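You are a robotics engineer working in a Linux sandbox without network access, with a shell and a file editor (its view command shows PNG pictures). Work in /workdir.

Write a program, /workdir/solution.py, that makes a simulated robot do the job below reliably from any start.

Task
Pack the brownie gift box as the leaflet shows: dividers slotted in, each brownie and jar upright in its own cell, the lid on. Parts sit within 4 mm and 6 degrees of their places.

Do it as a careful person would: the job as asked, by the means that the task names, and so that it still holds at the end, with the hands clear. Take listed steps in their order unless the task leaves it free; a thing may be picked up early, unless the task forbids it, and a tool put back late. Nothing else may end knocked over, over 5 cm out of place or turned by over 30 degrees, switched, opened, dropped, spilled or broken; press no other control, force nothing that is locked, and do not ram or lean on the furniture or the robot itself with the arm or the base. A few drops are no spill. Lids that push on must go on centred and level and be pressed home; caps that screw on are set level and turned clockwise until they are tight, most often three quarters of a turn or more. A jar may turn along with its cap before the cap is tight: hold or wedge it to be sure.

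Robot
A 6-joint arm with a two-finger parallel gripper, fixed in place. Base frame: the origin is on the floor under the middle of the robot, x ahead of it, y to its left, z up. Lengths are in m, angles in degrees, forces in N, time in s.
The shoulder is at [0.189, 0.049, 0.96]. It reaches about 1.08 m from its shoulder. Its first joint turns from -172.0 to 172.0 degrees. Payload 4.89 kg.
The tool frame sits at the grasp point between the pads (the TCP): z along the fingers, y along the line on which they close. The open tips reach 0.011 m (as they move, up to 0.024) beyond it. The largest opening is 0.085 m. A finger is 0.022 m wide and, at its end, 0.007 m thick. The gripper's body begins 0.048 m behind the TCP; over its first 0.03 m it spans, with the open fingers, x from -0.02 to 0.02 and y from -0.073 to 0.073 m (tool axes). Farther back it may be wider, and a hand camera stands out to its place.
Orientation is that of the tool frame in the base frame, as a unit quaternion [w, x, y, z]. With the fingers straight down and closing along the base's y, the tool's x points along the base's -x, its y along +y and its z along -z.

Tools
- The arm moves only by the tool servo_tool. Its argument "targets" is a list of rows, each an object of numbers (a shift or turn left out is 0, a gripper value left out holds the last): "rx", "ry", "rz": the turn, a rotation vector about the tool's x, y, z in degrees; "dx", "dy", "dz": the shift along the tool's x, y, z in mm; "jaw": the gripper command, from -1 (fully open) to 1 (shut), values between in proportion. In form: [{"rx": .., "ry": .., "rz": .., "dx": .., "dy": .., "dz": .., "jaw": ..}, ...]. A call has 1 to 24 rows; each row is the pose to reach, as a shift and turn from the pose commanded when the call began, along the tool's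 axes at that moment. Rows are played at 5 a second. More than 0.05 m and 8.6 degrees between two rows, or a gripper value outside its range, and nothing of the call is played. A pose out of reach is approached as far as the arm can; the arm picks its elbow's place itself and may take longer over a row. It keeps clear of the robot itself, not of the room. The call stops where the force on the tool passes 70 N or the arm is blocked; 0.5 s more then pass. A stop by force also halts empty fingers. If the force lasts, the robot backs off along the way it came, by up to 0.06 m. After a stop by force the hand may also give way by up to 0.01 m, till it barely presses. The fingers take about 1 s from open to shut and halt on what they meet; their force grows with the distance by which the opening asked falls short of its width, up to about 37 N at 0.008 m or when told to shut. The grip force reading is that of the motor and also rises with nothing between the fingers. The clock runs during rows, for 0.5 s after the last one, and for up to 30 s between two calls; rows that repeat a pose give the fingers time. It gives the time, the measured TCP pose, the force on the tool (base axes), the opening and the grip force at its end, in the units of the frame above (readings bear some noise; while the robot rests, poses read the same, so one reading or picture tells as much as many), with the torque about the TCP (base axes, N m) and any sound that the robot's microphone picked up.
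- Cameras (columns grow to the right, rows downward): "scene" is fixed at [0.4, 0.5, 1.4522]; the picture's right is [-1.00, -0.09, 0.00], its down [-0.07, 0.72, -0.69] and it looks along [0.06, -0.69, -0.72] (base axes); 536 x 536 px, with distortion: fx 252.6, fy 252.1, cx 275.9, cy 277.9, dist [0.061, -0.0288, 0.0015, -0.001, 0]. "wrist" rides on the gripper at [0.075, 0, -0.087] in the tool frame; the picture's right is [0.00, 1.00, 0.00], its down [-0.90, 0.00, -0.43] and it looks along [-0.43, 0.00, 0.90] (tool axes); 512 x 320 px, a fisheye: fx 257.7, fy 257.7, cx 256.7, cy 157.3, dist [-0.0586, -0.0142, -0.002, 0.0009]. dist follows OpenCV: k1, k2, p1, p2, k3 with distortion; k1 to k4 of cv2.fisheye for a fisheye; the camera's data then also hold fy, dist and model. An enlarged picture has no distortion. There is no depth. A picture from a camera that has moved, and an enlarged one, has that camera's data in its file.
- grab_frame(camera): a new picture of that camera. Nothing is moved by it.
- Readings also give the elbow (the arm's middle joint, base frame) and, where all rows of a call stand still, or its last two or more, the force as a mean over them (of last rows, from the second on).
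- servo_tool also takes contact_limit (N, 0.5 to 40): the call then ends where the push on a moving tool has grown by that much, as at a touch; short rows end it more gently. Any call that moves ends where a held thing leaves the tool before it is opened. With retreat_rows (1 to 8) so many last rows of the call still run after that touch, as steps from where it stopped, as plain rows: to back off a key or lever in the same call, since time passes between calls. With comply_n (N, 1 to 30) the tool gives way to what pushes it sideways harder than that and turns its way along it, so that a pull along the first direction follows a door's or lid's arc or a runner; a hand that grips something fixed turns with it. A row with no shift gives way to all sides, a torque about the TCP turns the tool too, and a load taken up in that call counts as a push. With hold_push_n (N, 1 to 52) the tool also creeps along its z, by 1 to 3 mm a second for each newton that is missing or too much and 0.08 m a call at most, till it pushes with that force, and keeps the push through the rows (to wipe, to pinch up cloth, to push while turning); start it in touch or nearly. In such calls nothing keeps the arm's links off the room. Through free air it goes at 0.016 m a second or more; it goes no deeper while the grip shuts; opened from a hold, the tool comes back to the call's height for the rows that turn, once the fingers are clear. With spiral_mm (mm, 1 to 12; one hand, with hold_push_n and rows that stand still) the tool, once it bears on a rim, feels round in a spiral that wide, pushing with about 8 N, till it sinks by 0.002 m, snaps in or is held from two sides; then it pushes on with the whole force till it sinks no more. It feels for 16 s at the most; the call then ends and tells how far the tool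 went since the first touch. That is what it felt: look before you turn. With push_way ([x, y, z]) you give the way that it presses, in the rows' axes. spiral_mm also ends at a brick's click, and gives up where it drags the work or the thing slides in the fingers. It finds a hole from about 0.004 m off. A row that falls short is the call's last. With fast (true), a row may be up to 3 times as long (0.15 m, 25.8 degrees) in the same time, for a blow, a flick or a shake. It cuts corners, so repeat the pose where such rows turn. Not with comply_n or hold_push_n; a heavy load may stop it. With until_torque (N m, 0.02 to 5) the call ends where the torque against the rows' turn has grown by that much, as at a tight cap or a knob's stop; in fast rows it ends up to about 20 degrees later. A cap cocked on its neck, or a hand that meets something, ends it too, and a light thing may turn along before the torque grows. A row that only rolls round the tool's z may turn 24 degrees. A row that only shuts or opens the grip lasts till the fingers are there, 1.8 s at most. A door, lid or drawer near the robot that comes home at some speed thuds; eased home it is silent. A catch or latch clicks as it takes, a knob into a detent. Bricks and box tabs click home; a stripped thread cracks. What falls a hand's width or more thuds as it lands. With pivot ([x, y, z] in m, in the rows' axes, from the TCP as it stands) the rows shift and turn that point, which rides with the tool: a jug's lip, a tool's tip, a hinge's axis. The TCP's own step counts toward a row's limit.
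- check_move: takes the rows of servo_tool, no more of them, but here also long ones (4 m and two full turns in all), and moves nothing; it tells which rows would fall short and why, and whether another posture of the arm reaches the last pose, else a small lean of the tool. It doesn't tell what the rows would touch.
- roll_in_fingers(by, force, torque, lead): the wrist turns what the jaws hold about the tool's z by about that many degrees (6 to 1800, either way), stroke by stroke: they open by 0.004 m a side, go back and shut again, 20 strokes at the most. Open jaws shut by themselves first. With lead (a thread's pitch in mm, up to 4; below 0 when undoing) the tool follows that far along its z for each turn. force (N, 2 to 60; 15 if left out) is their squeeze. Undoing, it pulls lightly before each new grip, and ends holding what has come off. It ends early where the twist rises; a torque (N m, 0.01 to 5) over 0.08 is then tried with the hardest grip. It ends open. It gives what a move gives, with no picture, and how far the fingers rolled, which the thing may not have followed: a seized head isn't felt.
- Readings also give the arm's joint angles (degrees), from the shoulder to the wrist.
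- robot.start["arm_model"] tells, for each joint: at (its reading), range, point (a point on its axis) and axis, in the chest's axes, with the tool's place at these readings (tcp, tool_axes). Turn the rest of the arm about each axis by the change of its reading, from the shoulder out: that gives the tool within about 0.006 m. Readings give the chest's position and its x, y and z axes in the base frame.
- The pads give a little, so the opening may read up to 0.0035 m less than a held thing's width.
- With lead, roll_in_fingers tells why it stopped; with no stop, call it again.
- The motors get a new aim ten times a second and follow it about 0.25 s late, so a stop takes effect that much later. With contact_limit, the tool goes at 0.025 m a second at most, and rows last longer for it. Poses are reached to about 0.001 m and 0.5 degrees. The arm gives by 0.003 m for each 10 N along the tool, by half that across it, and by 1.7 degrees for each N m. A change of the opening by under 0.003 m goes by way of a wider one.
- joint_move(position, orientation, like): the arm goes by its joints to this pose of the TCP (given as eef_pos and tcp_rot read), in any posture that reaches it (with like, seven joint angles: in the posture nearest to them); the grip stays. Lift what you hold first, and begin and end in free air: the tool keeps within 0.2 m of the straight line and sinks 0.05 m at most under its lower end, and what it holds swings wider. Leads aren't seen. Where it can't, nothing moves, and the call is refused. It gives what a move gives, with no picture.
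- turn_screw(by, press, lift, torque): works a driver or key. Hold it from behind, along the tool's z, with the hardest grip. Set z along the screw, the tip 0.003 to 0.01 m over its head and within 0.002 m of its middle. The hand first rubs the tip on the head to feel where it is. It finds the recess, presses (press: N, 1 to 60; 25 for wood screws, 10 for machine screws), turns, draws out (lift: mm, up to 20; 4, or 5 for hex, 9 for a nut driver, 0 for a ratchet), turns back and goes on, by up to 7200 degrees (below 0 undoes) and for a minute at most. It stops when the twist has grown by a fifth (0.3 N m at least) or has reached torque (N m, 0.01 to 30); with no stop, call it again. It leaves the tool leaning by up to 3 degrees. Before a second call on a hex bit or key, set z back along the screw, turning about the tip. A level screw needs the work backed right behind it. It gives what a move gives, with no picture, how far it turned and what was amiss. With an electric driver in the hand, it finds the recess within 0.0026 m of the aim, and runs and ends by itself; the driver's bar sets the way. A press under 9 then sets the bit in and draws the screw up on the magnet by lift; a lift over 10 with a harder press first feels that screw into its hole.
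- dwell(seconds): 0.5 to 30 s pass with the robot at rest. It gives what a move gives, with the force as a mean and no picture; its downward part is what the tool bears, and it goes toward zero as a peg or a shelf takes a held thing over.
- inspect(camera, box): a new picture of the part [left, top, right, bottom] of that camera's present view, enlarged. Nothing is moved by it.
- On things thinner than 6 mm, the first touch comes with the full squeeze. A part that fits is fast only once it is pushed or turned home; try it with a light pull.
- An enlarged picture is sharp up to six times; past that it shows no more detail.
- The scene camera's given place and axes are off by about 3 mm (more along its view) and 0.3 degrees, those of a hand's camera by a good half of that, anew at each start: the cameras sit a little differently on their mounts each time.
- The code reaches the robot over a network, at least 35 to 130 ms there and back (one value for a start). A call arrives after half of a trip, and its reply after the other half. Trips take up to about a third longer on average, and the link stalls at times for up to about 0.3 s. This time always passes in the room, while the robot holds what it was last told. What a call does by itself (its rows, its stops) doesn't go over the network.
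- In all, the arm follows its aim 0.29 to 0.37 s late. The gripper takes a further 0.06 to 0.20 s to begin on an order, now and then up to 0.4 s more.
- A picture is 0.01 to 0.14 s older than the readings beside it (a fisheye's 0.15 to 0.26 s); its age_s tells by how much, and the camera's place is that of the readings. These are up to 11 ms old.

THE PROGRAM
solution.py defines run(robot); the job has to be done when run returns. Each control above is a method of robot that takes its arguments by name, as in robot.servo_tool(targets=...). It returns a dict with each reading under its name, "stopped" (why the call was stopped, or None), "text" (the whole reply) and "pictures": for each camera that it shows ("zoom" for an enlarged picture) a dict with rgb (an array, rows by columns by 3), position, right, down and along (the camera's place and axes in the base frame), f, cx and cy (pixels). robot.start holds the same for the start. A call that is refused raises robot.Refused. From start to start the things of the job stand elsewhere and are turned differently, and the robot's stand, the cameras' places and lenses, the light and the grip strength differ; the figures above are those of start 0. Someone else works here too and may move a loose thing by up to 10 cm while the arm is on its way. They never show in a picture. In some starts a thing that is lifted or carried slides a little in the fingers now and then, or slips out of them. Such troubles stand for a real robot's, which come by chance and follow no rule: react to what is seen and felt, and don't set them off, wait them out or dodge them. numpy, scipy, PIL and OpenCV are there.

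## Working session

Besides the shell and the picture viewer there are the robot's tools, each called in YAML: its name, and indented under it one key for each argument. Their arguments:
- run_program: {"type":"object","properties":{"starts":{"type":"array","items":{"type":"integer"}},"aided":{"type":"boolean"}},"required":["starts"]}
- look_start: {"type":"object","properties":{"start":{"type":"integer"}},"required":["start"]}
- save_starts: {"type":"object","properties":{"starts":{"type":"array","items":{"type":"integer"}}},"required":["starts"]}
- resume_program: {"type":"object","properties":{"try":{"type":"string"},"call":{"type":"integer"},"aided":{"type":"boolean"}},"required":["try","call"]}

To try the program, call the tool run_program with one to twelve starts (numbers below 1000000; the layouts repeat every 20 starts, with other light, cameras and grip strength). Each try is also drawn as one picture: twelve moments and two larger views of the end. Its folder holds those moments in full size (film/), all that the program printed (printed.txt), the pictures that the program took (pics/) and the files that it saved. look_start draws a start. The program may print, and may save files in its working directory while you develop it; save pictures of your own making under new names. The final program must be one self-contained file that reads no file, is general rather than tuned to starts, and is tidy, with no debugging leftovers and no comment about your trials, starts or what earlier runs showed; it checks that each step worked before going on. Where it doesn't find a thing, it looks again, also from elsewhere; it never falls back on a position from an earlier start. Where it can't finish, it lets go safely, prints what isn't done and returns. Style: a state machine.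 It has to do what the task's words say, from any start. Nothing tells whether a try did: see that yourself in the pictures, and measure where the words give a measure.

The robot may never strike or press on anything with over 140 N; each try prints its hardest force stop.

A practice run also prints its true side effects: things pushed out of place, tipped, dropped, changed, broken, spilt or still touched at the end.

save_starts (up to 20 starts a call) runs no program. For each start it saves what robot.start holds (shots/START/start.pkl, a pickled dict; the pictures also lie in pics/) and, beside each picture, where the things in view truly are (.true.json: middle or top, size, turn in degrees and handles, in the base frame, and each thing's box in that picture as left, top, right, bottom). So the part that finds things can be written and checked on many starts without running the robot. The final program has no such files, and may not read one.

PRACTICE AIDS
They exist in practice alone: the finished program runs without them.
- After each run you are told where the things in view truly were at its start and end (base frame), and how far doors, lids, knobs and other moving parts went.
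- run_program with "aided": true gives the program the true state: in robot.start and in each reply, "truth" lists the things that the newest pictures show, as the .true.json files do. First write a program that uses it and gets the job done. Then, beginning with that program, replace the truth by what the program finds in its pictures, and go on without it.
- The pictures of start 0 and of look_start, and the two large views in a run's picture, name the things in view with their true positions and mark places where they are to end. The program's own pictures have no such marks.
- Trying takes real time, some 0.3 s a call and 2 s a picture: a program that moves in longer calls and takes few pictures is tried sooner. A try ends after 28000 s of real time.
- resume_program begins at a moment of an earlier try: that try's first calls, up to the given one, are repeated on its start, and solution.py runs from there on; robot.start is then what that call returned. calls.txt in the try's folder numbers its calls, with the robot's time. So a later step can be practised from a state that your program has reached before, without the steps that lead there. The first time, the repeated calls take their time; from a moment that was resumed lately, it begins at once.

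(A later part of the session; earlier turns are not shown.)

```bash
cd /workdir && cat src/40_fit.py src/50_motion.py src/55_room.py
```

```text
# ---------------------------------------------------------------- fitting edges

class Outline:
    """Sample points on the edges of a model, in the model's frame."""

    def __init__(self):
        self.points, self.along, self.out, self.faces, self.backs = (np.zeros((0, 3)) for _ in range(5))
        self.sign, self.radius, self.tag = np.zeros(0), np.zeros(0), np.zeros(0, "U12")

    def line(self, a, b, count, out, sign=0, tag="", face=(0, 0, 0), back=(0, 0, 0), radius=0.0):
        """Adds an edge. With sign 1 the picture darkens toward `out`, with -1 it brightens.
        It counts only while `face` is turned to the camera and `back` away from it.
        A rounded edge is seen `radius` outside of the line from a to b."""
        a, b = np.asarray(a, float), np.asarray(b, float)
        self.points = np.vstack([self.points, a + (np.arange(count)[:, None] + 0.5) / count * (b - a)])
        for name, value in dict(along=unit(b - a), out=out, faces=face, backs=back).items():
            setattr(self, name, np.vstack([getattr(self, name), np.tile(value, (count, 1))]))
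        for name, value in dict(sign=sign, radius=radius, tag=tag).items():
            setattr(self, name, np.append(getattr(self, name), [value] * count))
        return self

    def rectangle(self, half, z, count, sign=0, tag=""):
        for out, along in SIDES:
            middle, end = out * (*half, 0) + (0, 0, z), along * (np.array([*half, 0]) - 1.5 * MM)
            self.line(middle - end, middle + end, count, out, sign, tag)
        return self

    def silhouette(self, a, b, count, normals, radius, tag):
        """Adds the edge between two faces, for the views in which it bounds the solid."""
        for face, back in (normals, normals[::-1]):
            self.line(a, b, count, face + back, tag == "seam" and back[2] < 0, tag, face, back, radius)

    def slab(self, half, top, foot, radius, tags):
        """Adds a box with rounded edges; `tags` name its upper, upright and lower edges."""
        core = np.array([*half, 0]) - radius * np.array([1, 1, 0])
        high, low = (top - radius) * UP, (foot + radius) * UP
        for out, along in SIDES:
            middle, end = out * core, along * (core - MM)
            for tag, level, normal in ((tags[0], high, UP), (tags[2], low, -UP)):
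                if tag:
                    self.silhouette(middle + level - end, middle + level + end, 8, (out, normal), radius, tag)
            if tags[1]:
                side = np.cross(UP, out)
                corner = (out + side) * core
                self.silhouette(corner + high, corner + low, 4, (out, side), radius, tags[1])
        return self

    def ring(self, reach, z, tag, normal=None, radius=0.0, sign=0):
        """Adds a circle about z: a border drawn on a round side, or its edge with an end face."""
        for angle in range(0, 360, 15):
            out, along = turn(z=angle)[:3, :2].T
            if normal is None:
                spot = out * reach + UP * z
                self.line(spot - along * MM, spot + along * MM, 1, UP, sign, tag, out)
            else:
                spot = out * (reach - radius) + UP * z - normal * radius
                self.silhouette(spot - along * MM, spot + along * MM, 1, (out, normal), radius, tag)
        return self

    def turned_to(self, eye):
        """Which points count from this place of the camera."""
        ray = unit(eye - self.points)
        return (((self.faces * ray).sum(1) > 0.08) | ~self.faces.any(1)) & ((self.backs * ray).sum(1) <= 0.08)


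class Matches:
    """Where the edges of an outline at a given pose are found in one view."""

    def __init__(self, view, outline, frame, reach, blocks):
        points = apply(frame, outline.points)
        rot = frame[:3, :3].T
        index = np.flatnonzero(outline.turned_to(apply(inv(frame), view.eye)))
        index = index[view.sees(points[index] + (outline.radius[:, None] * unit(outline.out))[index] @ rot, blocks)]
        self.view, self.outline, self.seen = view, outline, index
        points = points[index]
        pixels = view.project(points)
        tangent = unit(view.project(points + MM * outline.along[index] @ rot) - pixels)
        normal = tangent[:, ::-1] * [1, -1]
        outward = ((view.project(points + MM * outline.out[index] @ rot) - pixels) * normal).sum(1)
        normal *= np.where(outward < 0, -1, 1)[:, None]
        scale = view.focal[0] / apply(inv(view.camera), points)[:, 2]
        bulge = outline.radius[index] * scale
        contrast = offset = np.zeros(len(index))
        if len(index):
            contrast, offset = self.search(pixels + bulge[:, None] * normal, tangent, normal,
                                           np.maximum(reach * scale, 2.0), outline.sign[index])
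        found = contrast > 0
        self.index, self.points, self.contrast = index[found], outline.points[index[found]], contrast[found]
        self.normal, self.scale = normal[found], scale[found]
        self.pixels = (pixels + offset[:, None] * normal)[found]

    def search(self, pixels, tangent, normal, reach, sign):
        """The strongest near edge across each point: its contrast (0 for none) and its offset."""
        step = max(0.5, reach.mean() / 10)
        steps = step * np.arange(-np.ceil(reach.max() / step) - 3, np.ceil(reach.max() / step) + 4)
        lines = pixels[:, None] + steps[:, None] * normal[:, None]
        profile = sum(self.view.sample(lines + k * tangent[:, None]) for k in (-1.5, 0, 1.5)) / 3
        before, after = profile[:, :-4] + profile[:, 1:-3], profile[:, 3:-1] + profile[:, 4:]
        steps = steps[2:-2]
        strength = np.sqrt(((before - after) ** 2).mean(-1)) * (sign[:, None] * (before - after).mean(-1) >= 0)
        contrast = strength / ((before + after).mean(-1) / 2 + 40)
        crest = (strength[:, 1:-1] >= strength[:, :-2]) & (strength[:, 1:-1] > strength[:, 2:])
        nearness = np.abs(steps[1:-1]) / reach[:, None]
        merit = np.sqrt(contrast[:, 1:-1]) * crest * (nearness <= 1) * (1 - 0.5 * nearness ** 2)
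        rows, best = np.arange(len(pixels)), merit.argmax(1) + 1
        left, mid, right = (strength[rows, best + k] for k in (-1, 0, 1))
        fine = 0.5 * (left - right) / np.minimum(left - 2 * mid + right, -1e-6)
        return contrast[rows, best] * (merit.max(1) > 0) * (mid > 8), steps[best] + step * np.clip(fine, -1, 1)

    def misses(self, frame, correction=None):
        """Signed distances, in metres, from the model's edges to the found ones."""
        camera = self.view.camera if correction is None else self.view.given @ correction
        pixels = self.view.project_local(apply(inv(camera) @ frame, self.points))
        return ((self.pixels - pixels) * self.normal).sum(1) / self.scale


def nudge(change):
    return shift(*change[:3] * MM) @ turn(*change[3:6])


class Fit:
    """The pose at which an outline best matches some views.

    `spread` is how far the pose may be from `start`: x, y, z in mm and turns in degrees.
    `reaches` are the search widths of the successive rounds, in mm. With `calibrate`, the
    hand camera's place on its mount is solved for as well.
    """

    def __init__(self, views, outline, start, spread, reaches, blocks=(), calibrate=False):
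        spread = np.array([*spread, *([2, 2, 2, 0.3, 0.3, 0.3] if calibrate else [])], float)
        state = np.zeros(len(spread))

        def misses(trial):
            correction = nudge(trial[6:] * spread[6:]) if calibrate else None
            frame = start @ nudge(trial[:6] * spread[:6])
            return np.concatenate([m.misses(frame, correction) for m in self.matches]) / MM

        self.pose = start
        for reach in reaches:
            self.matches = [Matches(view, outline, self.pose, reach * MM, blocks) for view in views]
            for _ in range(4):
                miss = misses(state)
                slope = np.array([misses(state + 1e-3 * e) - miss for e in np.eye(len(state))]).T * 1e3
                width = 0.3 * reach
                weight = 1 / (1 + (miss / width) ** 2) ** 2 / width ** 2
                normal = slope.T * weight @ slope + np.eye(len(state))
                state -= np.linalg.solve(normal, slope.T * weight @ miss + state)
            self.pose = start @ nudge(state[:6] * spread[:6])
            if calibrate:
                self.correction = nudge(state[6:] * spread[6:])
                views = [view.corrected(self.correction) for view in views]

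    def tally(self, *tags):
        """Of the visible edge points (with these tags): how many lie on a clear edge, and their number."""
        hits = seen = 0
        for match in self.matches:
            wanted = np.isin(match.outline.tag, tags) | (not tags)
            near = np.abs(match.misses(self.pose)) < np.maximum(0.4 * MM, 0.9 / match.scale)
            hits += np.tanh(match.contrast[near & wanted[match.index]] / 0.1).sum()
            seen += wanted[match.seen].sum()
        return hits, seen

    def support(self, *tags):
        hits, seen = self.tally(*tags)
        return float(hits / max(seen, 4))

    def evidence(self):
        hits, seen = self.tally()
        return hits - 0.3 * seen


def best_fit(views, outline, starts, *settings, **options):
    return max((Fit(views, outline, start, *settings, **options) for start in starts), key=Fit.evidence)


# ---------------------------------------------------------------- motion

class Arm:
    """Moves the tool to poses in the base frame and takes the hand camera's pictures."""

    def __init__(self, robot):
        self.robot, self.reply = robot, robot.start
        self.kinematics = Kinematics(robot.start)
        self.correction = np.eye(4)
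        self.lens = View(robot.start["pictures"]["wrist"], opening=robot.start["grip_width"])
        self.offsets = [self.lens.tool[:3, 3] - robot.start["eef_pos"]]
        self.aim, self.landings = self.tool, 1
        self.jaw = self.opening

    @property
    def tool(self):
        """The measured pose, in the same terms as the hand camera's pose."""
        w, x, y, z = self.reply["tcp_rot"]
        return pose(Rotation.from_quat([x, y, z, w]).as_matrix(),
                    self.reply["eef_pos"] + np.mean(self.offsets, 0))

    @property
    def opening(self):
        return self.reply["grip_width"]

    @property
    def force(self):
        return np.array(self.reply["contact_force"])

    def line(self, start, goal, step=45 * MM):
        """Poses from start to goal that turn the way the wrist's roll joint allows."""
        (swing_a, yaw_a), (swing_b, yaw_b) = (swing_twist(t @ FINGERS_DOWN) for t in (start, goal))
        change = wrap(yaw_b - yaw_a)
        a, b = self.kinematics.solve(start), self.kinematics.solve(goal)
        if a is not None and b is not None:
            by_joints = (b[0][0] - b[0][6]) - (a[0][0] - a[0][6])
            change += 360 * np.round((by_joints - change) / 360)
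        angle = np.hypot(change, np.linalg.norm(swing_b - swing_a))
        rows = max(apart(start, goal) / step, angle / 7.5)
        shares = np.linspace(0, 1, max(int(np.ceil(rows)), 1) + 1)[1:]
        if rows > 1:
            shares = np.concatenate([[0.3 * shares[0]], shares[:-1], [1 - 0.3 * shares[0], 1]])
        return [shift(*start[:3, 3] + s * (goal[:3, 3] - start[:3, 3]))
                @ turn(z=yaw_a + s * change) @ turn(*swing_a + s * (swing_b - swing_a)) @ FINGERS_DOWN
                for s in shares]

    def follow(self, poses, opening=None, **options):
        """Plays the poses as rows; tells whether it got to the end without a stop."""
        if opening is not None:
            self.jaw = opening
        jaw = float(np.clip(1 - 2 * self.jaw / FULL_OPENING, -1, 1))
        for first in range(0, len(poses), 24):
            batch, back = poses[first:first + 24], inv(self.aim)
            rows = [dict(zip(("dx", "dy", "dz", "rx", "ry", "rz", "jaw"),
                             map(float, [*step[:3, 3] / MM, *rotvec(step), jaw])))
                    for step in (back @ target for target in batch)]
            self.reply = self.robot.servo_tool(targets=rows, **options)
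            DBG.call(self, batch, options)  # DBG
            if self.reply["stopped"] or any(key.startswith("out of reach") for key in self.reply):
                self.aim, self.landings = self.tool, 1
                return False
            self.note_landing(batch[-1], at_rest=len(batch) > 1 and np.allclose(batch[-1], batch[-2]))
            if "hold_push_n" in options:
                self.aim, self.landings = self.tool, 1
        return True

    def note_landing(self, target, at_rest):
        """Each landing scatters a little; their mean tells where the arm really aims."""
        way = apart(self.aim, target)
        self.aim = target.copy()
        if way > 0.1:
            self.landings = min(self.landings, 1)
        if at_rest and way > 0.5 * MM and np.linalg.norm(self.force) < 2.5:
            self.landings += 1
            self.aim[:3, 3] += (self.tool[:3, 3] - target[:3, 3]) / self.landings

    def move(self, *goals, step=45 * MM, rest=2, **options):
        poses = [self.aim]
        for goal in goals:
            poses += self.line(poses[-1], goal, step)
        return self.follow(poses[1:] + [poses[-1]] * rest, **options)

    def grip(self, opening):
        return self.follow([self.aim] * 3, opening=opening)

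    def look(self, points=None):
        """A hand camera picture: the whole view, or enlarged to hold these points."""
        if points is None:
            picture = self.robot.grab_frame(camera="wrist")["pictures"]["wrist"]
        else:
            local = apply(inv(self.tool @ CAMERA_MOUNT @ self.correction), points)
            flat = np.clip(local[:, :2] / np.maximum(local[:, 2:], 0.01), [-1.1, -0.7], [1.1, 0.7])
            low, high = flat.min(0) - 0.02, flat.max(0) + 0.02
            middle, half = (low + high) / 2, np.clip((high - low).max() / 2, 0.11, 0.9)
            rim = middle + half * np.array([[-1, -1], [-1, 1], [1, -1], [1, 1]])
            rim /= np.maximum(np.linalg.norm(rim, axis=1, keepdims=True) / 1.8, 1)
            pixels = self.lens.project_local(np.column_stack([rim, np.ones(4)]))
            box = [pixels[:2, 0].max(), pixels[::2, 1].max(), pixels[2:, 0].min(), pixels[1::2, 1].min()]
            box = np.clip(box, 0, np.tile(self.lens.size, 2))
            picture = self.robot.inspect(camera="wrist", box=box.tolist())["pictures"]["zoom"]
        view = View(picture, self.correction, self.opening)
        DBG.view(self, view, picture)  # DBG
        self.offsets.append(view.tool[:3, 3] - self.reply["eef_pos"])
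        return view


HOVER = 70 * MM


def sighting(target, distance, yaw, slant, bearing):
    """The tool pose from which the camera sees `target` at `slant` from the vertical, along the
    heading `yaw`, and at `bearing` from the fingers' direction."""
    ray = np.array([-np.sin(np.radians(bearing)), 0, np.cos(np.radians(bearing))])
    return (shift(*target) @ turn(z=yaw) @ FINGERS_DOWN @ turn(y=bearing - slant)
            @ shift(*-(CAMERA_MOUNT[:3, 3] + distance * ray)))


class Room:
    """What the hand and the arm must keep clear of: fixtures, as blocks by name, and loose parts."""

    AMPLE, ENOUGH = 30 * MM, 20 * MM

    def __init__(self, arm):
        self.arm, self.fixtures, self.parts = arm, {}, []
        self.hub = shift(*arm.tool[:3, 3])

    def blocks(self, skip=()):
        things = [*self.fixtures.items(), *((part, part.blocks) for part in self.parts)]
        return [block for thing, own in things if thing not in skip for block in own]

    def gaps(self, tool, skin, blocks, slack):
        """The gap to each block at this pose, up to AMPLE; -1 if a joint has less than `slack` left."""
        solved = self.arm.kinematics.solve(tool)
        if solved is None or self.arm.kinematics.slack(solved[0]) < slack:
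            return np.full(len(blocks) + 1, -1.0)
        _, centres, radii = solved
        points = apply(tool, skin)
        middle = points.mean(0)
        spheres = np.vstack([middle, centres])
        radii = np.append(np.linalg.norm(points - middle, axis=1).max(), radii)
        gaps = [self.AMPLE]
        for block in blocks:
            rough = block.distance(spheres) - radii
            if rough[0] < self.AMPLE:
                rough[0] = block.distance(points).min()
            gaps.append(min(rough.min(), self.AMPLE))
        return np.array(gaps)

    def clearance(self, tool, skin, skip=()):
        return self.gaps(tool, skin, self.blocks(skip), 12).min()

    def exits(self, tool):
        """Ways from a pose into the open: up, back toward the robot, or to the hub above the box."""
        x, y, z = (inv(self.hub) @ tool)[:3, 3]
        upright = turn(z=swing_twist(tool @ FINGERS_DOWN)[1]) @ FINGERS_DOWN
        ways = [[tool]]
        for height in (0, 0.1):
            up, back = (pose(tool[:3, :3], apply(self.hub, (depth, y, max(z, height)))) for depth in (x, min(x, 0)))
            hub = shift(*apply(self.hub, (0, 0, height))) @ upright
            level = pose(tool[:3, :3], apply(self.hub, (min(x, 0), y, z)))
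            ways += [[tool, up], [tool, back], [tool, up, back], [tool, hub], [tool, up, hub], [tool, level]]
        return ways

    def route(self, start, goal, skin, skip=()):
        """The shortest route that keeps well clear, or else the clearest, as (gap, waypoints).
        A block that is near at either end may stay as near for a little of the way."""
        blocks, legs = self.blocks(skip), {}
        ends = [(tool, self.gaps(tool, skin, blocks, -9).clip(-0.03)) for tool in (start, goal)]

        def leg_gap(a, b, least):
            gap = self.ENOUGH
            for tool in self.arm.line(a, b, 20 * MM):
                gaps = self.gaps(tool, skin, blocks, 3)
                excused = np.minimum(*(near - 2 * MM + 0.15 * travel(tool, end) for end, near in ends))
                gap = gaps[gaps < excused].min(initial=gap)
                if gap <= least:
                    break
            return gap

        routes = [out + home[::-1] for out in self.exits(start) for home in self.exits(goal)]
        best = (3 * MM, None)
        for route in sorted(routes, key=lambda route: sum(travel(a, b) + 0.01 for a, b in zip(route, route[1:]))):
            gap = self.ENOUGH
            for a, b in zip(route, route[1:]):
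                key = a.tobytes() + b.tobytes()
                if gap > best[0] and key not in legs:
                    legs[key] = leg_gap(a, b, best[0])
                gap = min(gap, legs.get(key, gap))
            if gap > best[0]:
                best = (gap, route[1:])
            if gap >= self.ENOUGH:
                break
        return best

    def roomiest(self, tools, skin):
        """The first of these poses that has room to spare, or else the one with the most."""
        gaps = []
        for tool in tools:
            gaps.append(self.clearance(tool, skin))
            if gaps[-1] >= self.ENOUGH:
                break
        return tools[np.argmax(gaps)]

    def plan_grasp(self, part):
        """The most upright hold on a part that leaves room, as (cost, hold); None if there is none."""
        now = swing_twist(self.arm.aim @ FINGERS_DOWN)[1] - heading(part.pose)
        best_gap, best = 0, None
        for cost, hold in sorted((hold.cost + abs(wrap(hold.yaw - now)) / 200, hold) for hold in part.holds()):
            tool, skin = part.pose @ hold.tool(), hand_skin(hold.opening)
            gap = self.clearance(tool, skin, [part])
            if gap > best_gap and all(block.distance(apply(tool, skin)).min() > MM for block in part.blocks):
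                gap = min(gap, self.clearance(shift(z=HOVER) @ tool, skin, [part]))
                if gap > best_gap:
                    best_gap, best = gap + 0.2 * MM, (cost, hold)
            if best and best_gap > 6 * MM - cost * 0.3 * MM:
                break
        DBG.log('      plan', part.kind, round(best_gap * 1000, 1), best and tuple(round(float(v), 3) for v in best[1]))  # DBG
        return best
```

```bash
cd /workdir && cat src/60_parts.py src/65_find.py
```

```text
# ---------------------------------------------------------------- the box and the fixtures
# The box frame lies in the middle of the rim: x across the box, away from the robot, y along it.

TABLE_HEIGHT = 0.74
RIM_HEIGHT, BOX_DEPTH = 46 * MM, 38 * MM
BOX_HALF, BOX_INNER = np.array([82.5, 107.5]) * MM, np.array([73.5, 98.5]) * MM
PITCH, SLOT_WIDTH, SLOT_DEPTH = 50 * MM, 4 * MM, 5.5 * MM
LEAFLET_WIDTH, LEAFLET_HEIGHT, LEAFLET_LEAN = 0.42, 0.30, 30
RACK_HALF, RACK_HEIGHT, RACK_TOP = np.array([55, 84]) * MM, 18 * MM, 40 * MM
RACK_PLACES = [("long", 72 * MM), ("long", 36 * MM), ("short", 0), ("short", -36 * MM), ("short", -72 * MM)]


@functools.cache
def box_outline(slots):
    outline = Outline()
    for axis, side in itertools.product((0, 1), (1, -1)):
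        out, along = np.eye(3)[axis] * side, np.eye(3)[1 - axis]
        outer, inner, length = BOX_HALF[axis], BOX_INNER[axis], BOX_HALF[1 - axis] - 6 * MM
        outline.line(out * outer - along * length, out * outer + along * length, 24, out, 1, "rim")
        cells = 4 - axis
        for middle in (np.arange(cells) - (cells - 1) / 2) * PITCH:
            outline.line(out * inner + along * (middle - 18 * MM), out * inner + along * (middle + 18 * MM),
                         5, -out, 1, "rim", face=-out)
        for middle in (np.arange(cells - 1) - (cells - 2) / 2) * PITCH * slots:
            for wall in (1, -1) * slots:
                at = along * (middle + wall * SLOT_WIDTH / 2)
                outline.line(at + out * (inner + MM), at + out * (inner + SLOT_DEPTH - MM), 3,
                             -along * wall, 1, "slot")
    return outline


def box_walls(box):
    inner, outer = np.array([*BOX_INNER, 0]), np.array([*BOX_HALF, 0])
    return [Block.between(out * inner - along * outer - UP * BOX_DEPTH, (out + along) * outer, box)
            for out, along in SIDES]


def leaflet_outline():
    outline, half = Outline(), LEAFLET_WIDTH / 2
    slope = turn(y=LEAFLET_LEAN)[:3, 2]
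    outline.line((0, -half, 0), (0, half, 0), 30, (-1, 0, 0))
    for side in (1, -1):
        foot = np.array([0, side * half, 0])
        outline.line(foot, foot + slope * LEAFLET_HEIGHT / 2, 20, (0, side, 0))
    return outline


# ---------------------------------------------------------------- the loose parts

PAD_HALF_WIDTH = 11 * MM


class Hold(collections.namedtuple("Hold", "cost yaw tilt twist roll opening width bite offset")):
    """A way to pinch a part. The fingers close along the part's y axis turned by `yaw`, lean by
    `tilt` about that line, and reach `bite` below the top, `offset` from its middle.
    `twist` and `roll` are slight misalignments that the closing fingers take out."""

    def tool(self, shut=False):
        """The tool in the part's frame, before or after the fingers have shut."""
        along = PAD_HALF_WIDTH * np.sin(np.radians(self.tilt))
        askew = np.eye(4) if shut else turn(z=self.twist) @ turn(x=self.roll)
        return (turn(z=self.yaw) @ askew @ shift(along - self.offset, 0, abs(along) - self.bite)
                @ FINGERS_DOWN @ turn(y=-self.tilt) @ shift(z=-tip_reach(self.width)))


class Part:
    """A loose thing of the job. Its frame lies in the middle of its top face."""

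    turns = (0, 180)

    def __init__(self, kind, place):
        self.kind, self.pose = kind, place
        self.blocks = [Block.between((*-self.half, -self.height), (*self.half, 0), place)]

    def at(self, place):
        return type(self)(self.kind, place)

    def bounds(self, margin=0.0):
        return apply(self.blocks[0].frame, corners(self.blocks[0].half + (margin, margin, 0)))

    def top(self):
        grid = np.array([(x, y, 0) for x in np.linspace(-1, 1, 6) for y in np.linspace(-1, 1, 4)])
        return apply(self.pose, grid * (*self.half - MM, 0))

    def squeeze(self, hold):
        """The opening to ask for."""
        return 0.0

    def slid(self, view, sags, swings):
        """The poses that the part may have slid to between the fingers."""
        closing = view.tool[:3, 1] @ self.pose[:3, :3]
        return [shift(z=-sag * MM) @ self.pose @ turn(*closing * swing) for sag in sags for swing in swings]

    def fit_seated(self, view, blocks):
        starts = [self.pose @ shift(y=y * MM) for y in (0, 1, -1)]
        return best_fit([view], self.outline, starts, (1, 1, 0.01, 0.01, 0.01, 1), (1.5, 1, 0.7), blocks)


class Divider(Part):
    height, press, slack = 35 * MM, 12, 16 * MM

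    def __init__(self, kind, place):
        self.half = np.array([103 if kind == "long" else 78, 1.5]) * MM
        self.outline = self.shape(*self.half)
        super().__init__(kind, place)

    @staticmethod
    @functools.cache
    def shape(length, skin):
        outline = Outline()
        for side in (1, -1):
            for start in np.arange(-2, 2) * PITCH:
                a, b = np.clip([start + 6 * MM, start + PITCH - 6 * MM], 2 * MM - length, length - 2 * MM)
                outline.line((a, side * skin, 0), (b, side * skin, 0), 8, (0, side, 0), tag="top")
            outline.line((side * length, -skin / 2, 0), (side * length, skin / 2, 0), 4, (side, 0, 0),
                         tag="end", face=(side, 0, 1))
        return outline

    def holds(self):
        offset = PITCH / 2 if self.kind == "long" else 0
        return [Hold(0, yaw, 0, 0, 0, 16 * MM, 3 * MM, 18 * MM, offset) for yaw in self.turns]

    def fit_standing(self, views, blocks):
        starts = [self.pose @ shift(x * MM, y * MM) for x in (0, 6, -6) for y in (0, 3, -3, 6, -6)]
        return best_fit(views, self.outline, starts, (4, 4, 0.3, 0.01, 0.01, 2), (4, 2.5, 1.2, 0.8), blocks)

    def fit_held(self, view):
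        starts = [self.pose @ shift(x * MM) for x in (0, 4, -4)]
        return best_fit([view], self.outline, starts, (3, 2, 0.01, 0.01, 0.01, 1), (2.5, 1.2, 0.6, 0.4))


class Sweet(Part):
    """A brownie or a jar."""

    turns, press, slack = (0, 90, 180, 270), 0, 2.5 * MM

    def __init__(self, kind, place):
        self.round = kind == "jar"
        self.width, self.height = (39 * MM, 34 * MM) if self.round else (41 * MM, 30 * MM)
        self.half, self.outline = np.full(2, self.width / 2), self.shape(self.round)
        super().__init__(kind, place)

    @staticmethod
    @functools.cache
    def shape(round_, glare=False):
        if round_:
            outline = Outline().ring(19 * MM, 0, "top", UP, 0.8 * MM).ring(19 * MM, -8.7 * MM, "seam", -UP)
            outline.ring(19.65 * MM, -15.8 * MM, "side", sign=1).ring(19.65 * MM, -27 * MM, "side", sign=-1)
            return outline.ring(19.65 * MM, -34 * MM, "side", -UP, 4 * MM)
        half = (20.1 * MM, 20.1 * MM)
        outline = Outline().slab(half, -1.1 * MM, -5.2 * MM, 1.5 * MM, ("top", "", "seam"))
        if glare:
            outline.rectangle((18.6 * MM, 18.6 * MM), 0, 8, 1, "glare")
        return outline.slab(half, -5.2 * MM, -30 * MM, 1.5 * MM, ("", "side", "side"))

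    def holds(self):
        yaws, twists = (range(0, 360, 15), (0,)) if self.round else (self.turns, (0, 12, -12, 24, -24))
        return [Hold(abs(tilt) / 10 + abs(twist) / 5 + abs(roll) / 3 + 1.5 * (margin < 14), yaw, tilt, twist, roll,
                     self.width + round(margin + 0.6 * abs(twist) + 0.3 * abs(roll)) * MM, self.width, 12 * MM, 0)
                for yaw, tilt, twist, roll, margin in itertools.product(
                    yaws, range(-50, 51, 10), twists, (0, 8, -8, 16, -16), (14, 9))]

    def squeeze(self, hold):
        return hold.width - 4 * MM

    def fit_standing(self, views, blocks):
        middle = shift(z=-self.height / 2)
        upright = shift(*self.pose[:3, 3]) @ turn(z=heading(self.pose))
        starts = [self.pose] + [upright @ shift(z=z * MM) for z in (0, 4, -4)]
        starts += [upright @ middle @ turn(*8 * out) @ inv(middle) for out, _ in SIDES]
        return best_fit(views, self.outline, starts, (6, 6, 6, 8, 8, 5), (6, 4, 2.5, 1.2), blocks)

    def fit_held(self, view):
        starts = self.slid(view, (0, 4, 8), (0, 10, -10, 20, -20))
        return best_fit([view], self.outline, starts, (6, 6, 6, 8, 8, 5), (6, 4, 2.5, 1.2, 0.8))

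    def fit_seated(self, view, blocks):
        starts = [self.pose @ shift(x * MM, y * MM) for x in (0, 2, -2) for y in (0, 2, -2)]
        starts += [self.pose @ turn(z=yaw) for yaw in (6, -6)]
        outline = self.shape(self.round, glare=self.kind == "toffee")
        return best_fit([view], outline, starts, (2, 2, 0.01, 0.01, 0.01, 4), (2, 1.2, 0.8), blocks)


class Lid(Part):
    half, height, border = np.array([85.5, 110.5]) * MM, 18 * MM, 19 * MM
    press, slack = 20, 9 * MM
    bow = np.array([25, 8.9, 22]) * MM
    outline = (Outline().slab(half, 0, -height, 0, ("top", "", "side"))
               .rectangle(half - border, 0, 16, 1, "top"))

    def __init__(self, kind, place):
        super().__init__(kind, place)
        self.blocks.append(Block.between(self.bow * (-1, -1, 0), self.bow, place))

    def holds(self):
        return [Hold(abs(tilt) / 10 + 3 * (yaw % 180 > 0), yaw, tilt, 0, 0, width + 16 * MM, width, -4 * MM, 0)
                for yaw, width in zip((0, 90, 180, 270), 2 * self.bow[[1, 0, 1, 0]]) for tilt in range(-50, 51, 5)]

    def fit_standing(self, views, blocks):
        return Fit(views, self.outline, self.pose, (8, 8, 3, 2, 2, 4), (9, 5, 2.5, 1.2), blocks)

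    def fit_held(self, view):
        starts = self.slid(view, (0, 6), (0, 6, -6, 12, -12))
        return best_fit([view], self.outline, starts, (6, 6, 6, 6, 6, 3), (6, 4, 2.5, 1.2, 0.8))


def packing_order():
    """The leaflet's steps: each part with its place in the box frame."""
    level = shift(z=Divider.height - BOX_DEPTH)
    steps = [Divider("long", level @ shift(x * PITCH) @ turn(z=90)) for x in (-0.5, 0.5)]
    steps += [Divider("short", level @ shift(y=y * PITCH)) for y in (0, -1, 1)]
    cells = dict(jar=[(0, 0.5)], toffee=[(1, 0.5), (0, 1.5)], pistachio=[(1, -0.5)],
                 raspberry=[(1, 1.5)], blondie=[(1, -1.5)])
    for kind, places in cells.items():
        for place, side in itertools.product(places, (1, -1)):
            sweet = Sweet(kind, shift(*side * PITCH * np.array(place), -BOX_DEPTH))
            steps.append(sweet.at(sweet.pose @ shift(z=sweet.height)))
    return steps + [Lid("lid", shift(z=2 * MM))]

# ---------------------------------------------------------------- finding things

WHITE_OVER_TABLE = np.array([0.10, 0.08])
HUES = {"raspberry": 15, "toffee": -45, "jar": -76, "pistachio": -100}


def tints(image):
    """Red and blue against green, from log colours: these do not change with shade."""
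    return image[..., ::2] - image[..., 1:2]


def along_lines(image, lines, yaw, chart):
    return cv2.filter2D(image.astype(np.float32), -1, line_kernel(lines, yaw, chart.step),
                        borderType=cv2.BORDER_CONSTANT)


def find_box(views, chart, yaws, count=1):
    """The places that best match the box's bright rim: (score, pose)."""
    scores = 0
    for view in views:
        image, valid = view.flatten(chart)
        band = rectangle_scores(image.mean(2), valid, chart, (BOX_HALF + BOX_INNER) / 2, 9 * MM, 0.15, yaws)
        scores = scores + np.maximum(band, 0)
    return peaks(scores, chart, yaws, 0.1, count)


def fit_box(views, guess):
    """The box's exact pose, together with the camera's place on its mount."""
    starts = [guess] + [guess @ shift(*corner) for corner in corners(4 * MM)]
    return best_fit(views, box_outline(True), starts, (5, 5, 5, 0.01, 0.01, 2), (6, 4, 2.5, 1.5, 1, 0.7), calibrate=True)


def find_white(view, table):
    """The tint that white has in this light, judged from the green table around the box."""
    image, valid = view.flatten(Chart(table, (-0.2, 0.2), (-0.45, 0.45), 4 * MM))
    found = tints(image)[valid]
    rank = np.argsort(found[:, 0])
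    return np.median(found[rank[len(rank) // 10:len(rank) // 3]], 0) + WHITE_OVER_TABLE


def bare_table(views, chart, white):
    """1 where the chart shows the table's green, -1 where it shows something else."""
    total = 0
    for view in views:
        image, valid = view.flatten(chart)
        red = tints(cv2.blur(image, (3, 3)))[..., 0] - white[0]
        total = total + np.clip(-1 - red / (WHITE_OVER_TABLE[0] / 2), -1, 1) * valid
    return np.clip(total, -1, 1)


def find_side_walls(views, table, white):
    """Blocks for whatever stands beyond the table's ends, as far as these are in view."""
    chart = Chart(table, (-0.18, 0.18), (-0.8, 0.8), 2 * MM)
    green = bare_table(views, chart, white)
    y = chart.local[0, :, 1][(green > 0).mean(0) > 0.15]
    return [Block.between((-0.2, end, -0.1), (1, end + side, 1), table)
            for end, side in ((y.min(), -1), (y.max(), 1))]


def find_leaflet(views, table, white):
    chart, yaws = Chart(table, (0.05, 0.5), (-0.6, 0.5), 4 * MM), np.arange(-30, 31, 2.0)
    green, half = bare_table(views, chart, white), LEAFLET_WIDTH / 2
    lines = [((x, -half), (x, half), weight) for x, weight in ((-0.01, 0.3), (0.01, -0.2), (0.04, -0.2))]
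    lines += [((0, side * (half + gap)), (0.03, side * (half + gap)), weight)
              for side in (1, -1) for gap, weight in ((0.015, 0.075), (-0.01, -0.075))]
    score, place = peaks(np.array([along_lines(green, lines, yaw, chart) for yaw in yaws]), chart, yaws, 0.1, 1)[0]
    return Fit(views, leaflet_outline(), place, (15, 15, 0.1, 0.01, 0.01, 3), (8, 4, 2)).pose if score > 0.4 else None


def goldness(colours, white):
    return np.clip((white[1] - tints(colours)[..., 1]) / 0.5, 0, 1)


def golden(views, points, white):
    """How golden these points look, from 0 to 1, in the view that shows it best."""
    return max((goldness(logs(view.sample(view.project(points))), white)[seen].mean()
                for view in views if (seen := view.sees(points)).mean() > 0.5), default=0)


def find_rack(views, chart, yaws, white, blocks, places):
    """The rack's frame at the dividers' tops, given the places that still hold a divider."""
    gold, count = 0, 0
    for view in views:
        image, valid = view.flatten(chart, blocks)
        gold = gold + goldness(image, white) * valid
        count = count + valid
    gold, lines = gold / np.maximum(count, 1), []
    for kind, y in places:
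        half = Divider(kind, np.eye(4)).half[0]
        lines += [((-half, y), (half, y), 1)] + [((-half, y + gap), (half, y + gap), -0.3) for gap in (-0.018, 0.018)]
        for side, (gap, weight) in itertools.product((1, -1), ((-0.012, 0.2), (0.012, -0.2))):
            lines.append(((side * half, y), (side * (half + gap), y), weight))
    scores = np.array([along_lines(gold, lines, yaw, chart) for yaw in yaws]) / len(places)
    (score, place), = peaks(scores, chart, yaws, 0.1, 1)
    DBG.log('      rack', round(score, 2), DBG.P(place))  # DBG
    return place if score > 0.35 else None


def find_lid(views, chart, blocks):
    scores, yaws = 0, np.arange(-90, 90, 3.0)
    for view in views:
        image, valid = view.flatten(chart, blocks)
        band = rectangle_scores(tints(image)[..., 0], valid, chart, Lid.half - Lid.border / 2, Lid.border, 0.25, yaws)
        scores = np.maximum(scores, band)
    (score, place), = peaks(scores, chart, yaws, 0.1, 1)
    fit = Lid("lid", place).fit_standing(views, blocks)
    DBG.log('      lid', round(score, 2), round(fit.support("top"), 2), DBG.P(fit.pose))  # DBG
    return [Lid("lid", fit.pose)] if score > 0.5 and fit.support("top") > 0.5 else []


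def sweet_shapes(view, chart, blocks):
    """Places on the chart's plane that are bordered like a brownie or a jar: (score, pose, round)."""
    chart = chart.seen_in(view)
    if chart is None:
        return []
    image, valid = view.flatten(chart, blocks)
    slope_x, slope_y = np.gradient(cv2.GaussianBlur(image, (0, 0), 0.8), axis=(0, 1))
    yaws, half, radius = np.arange(0, 90, 7.5), 20.1 * MM, 19 * MM
    squares, arcs = [], np.zeros((4, *valid.shape))
    for yaw in yaws:
        c, s = np.cos(np.radians(yaw)), np.sin(np.radians(yaw))
        first, second = (np.sqrt(np.square(slope_x * p + slope_y * q) @ np.ones(3)) for p, q in ((c, s), (-s, c)))
        square = 1
        for side in range(4):
            edge, angle = np.tanh(np.maximum((first - second) * (-1) ** side, 0) / 0.08) * valid, yaw + 90 * side
            square = square * (0.03 + along_lines(edge, [((half, -0.017), (half, 0.017), 1)], angle, chart))
            arcs[side] += along_lines(edge, [((radius, -MM), (radius, MM), 1 / len(yaws))], angle, chart)
        squares.append(square)
    stacks = {False: np.array(squares), True: (arcs + 0.03).prod(0, keepdims=True)}
    return [(score, place, round_) for round_, scores in stacks.items()
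            for score, place in peaks(np.abs(scores) ** 0.25, chart, yaws, 0.012, 25) if score > 0.55]


def top_kind(view, place, round_, white):
    """Names a sweet by its top in one view, as (saturation, kind or None)."""
    chart = Chart(place, (-0.0195, 0.02), (-0.0195, 0.02), MM)
    reach = np.linalg.norm(chart.local, 2 if round_ else np.inf, axis=-1) + round_ * MM
    colours = logs(view.sample(view.project(chart.points)))
    tint, inner = tints(colours) - white, reach < 16 * MM
    main = np.median(tint[inner], 0)
    saturation = np.hypot(*main)
    specks = inner & (colours[..., 1] < median_filter(colours[..., 1], 11) - 0.2)
    speckled = not round_ and specks.reshape(2, 20, 2, 20).sum((1, 3)).min() > 12
    if speckled and saturation < 0.3 and main[0] < min(0.17, np.median(tint[specks][:, 0]) - 0.02):
        return saturation, "blondie"
    kinds = ["jar"] if round_ else ["raspberry", "pistachio", "toffee"] if speckled else ["toffee"]
    if saturation < 0.2:  # glare bleaches a glossy top but for its border
        border, kinds = tint[reach < 20 * MM], kinds[-1:]
        main = np.median(border[np.argsort(np.hypot(*border.T))[-60:]], 0)
    hue = np.degrees(np.arctan2(main[1], main[0]))
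    return saturation, next((kind for kind in kinds if np.hypot(*main) >= 0.2 and abs(hue - HUES[kind]) < 18), None)


def sweet_kind(views, place, round_, white, blocks):
    """Names a sweet by the view in which glare bleaches it least."""
    top = apply(place, corners([0.012, 0.012, 0]))
    names = [top_kind(view, place, round_, white) for view in views if view.sees(top, blocks).all()]
    return max(names, key=lambda name: name[0], default=(0, None))[1]


def find_sweets(views, chart, white, blocks, known=()):
    """The sweets other than the known ones that stand about upright, with their tops near the chart."""
    shapes, found = [shape for view in views for shape in sweet_shapes(view, chart, blocks)], []
    for score, place, round_ in sorted(shapes, key=lambda shape: -shape[0]):
        if any(apart(place, sweet.pose) < 32 * MM for sweet in (*known, *found)):
            continue
        if score < 0.8 and sweet_kind(views, place, round_, white, blocks) is None:
            continue
        fit = Sweet("jar" if round_ else "brownie", place).fit_standing(views, blocks)
        kind = sweet_kind(views, fit.pose, round_, white, blocks)
        DBG.log('      shape', round(score, 2), kind, np.round(fit.pose[:3, 3], 3), round(fit.support("top", "seam"), 2), round(fit.support("side"), 2))  # DBG
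        if kind and fit.support("top", "seam") > max(0.5, 1.35 - score if kind in ("toffee", "jar") else 0):
            found.append(Sweet(kind, fit.pose))
            found[-1].fit, found[-1].score = fit, score  # DBG
    return found
```

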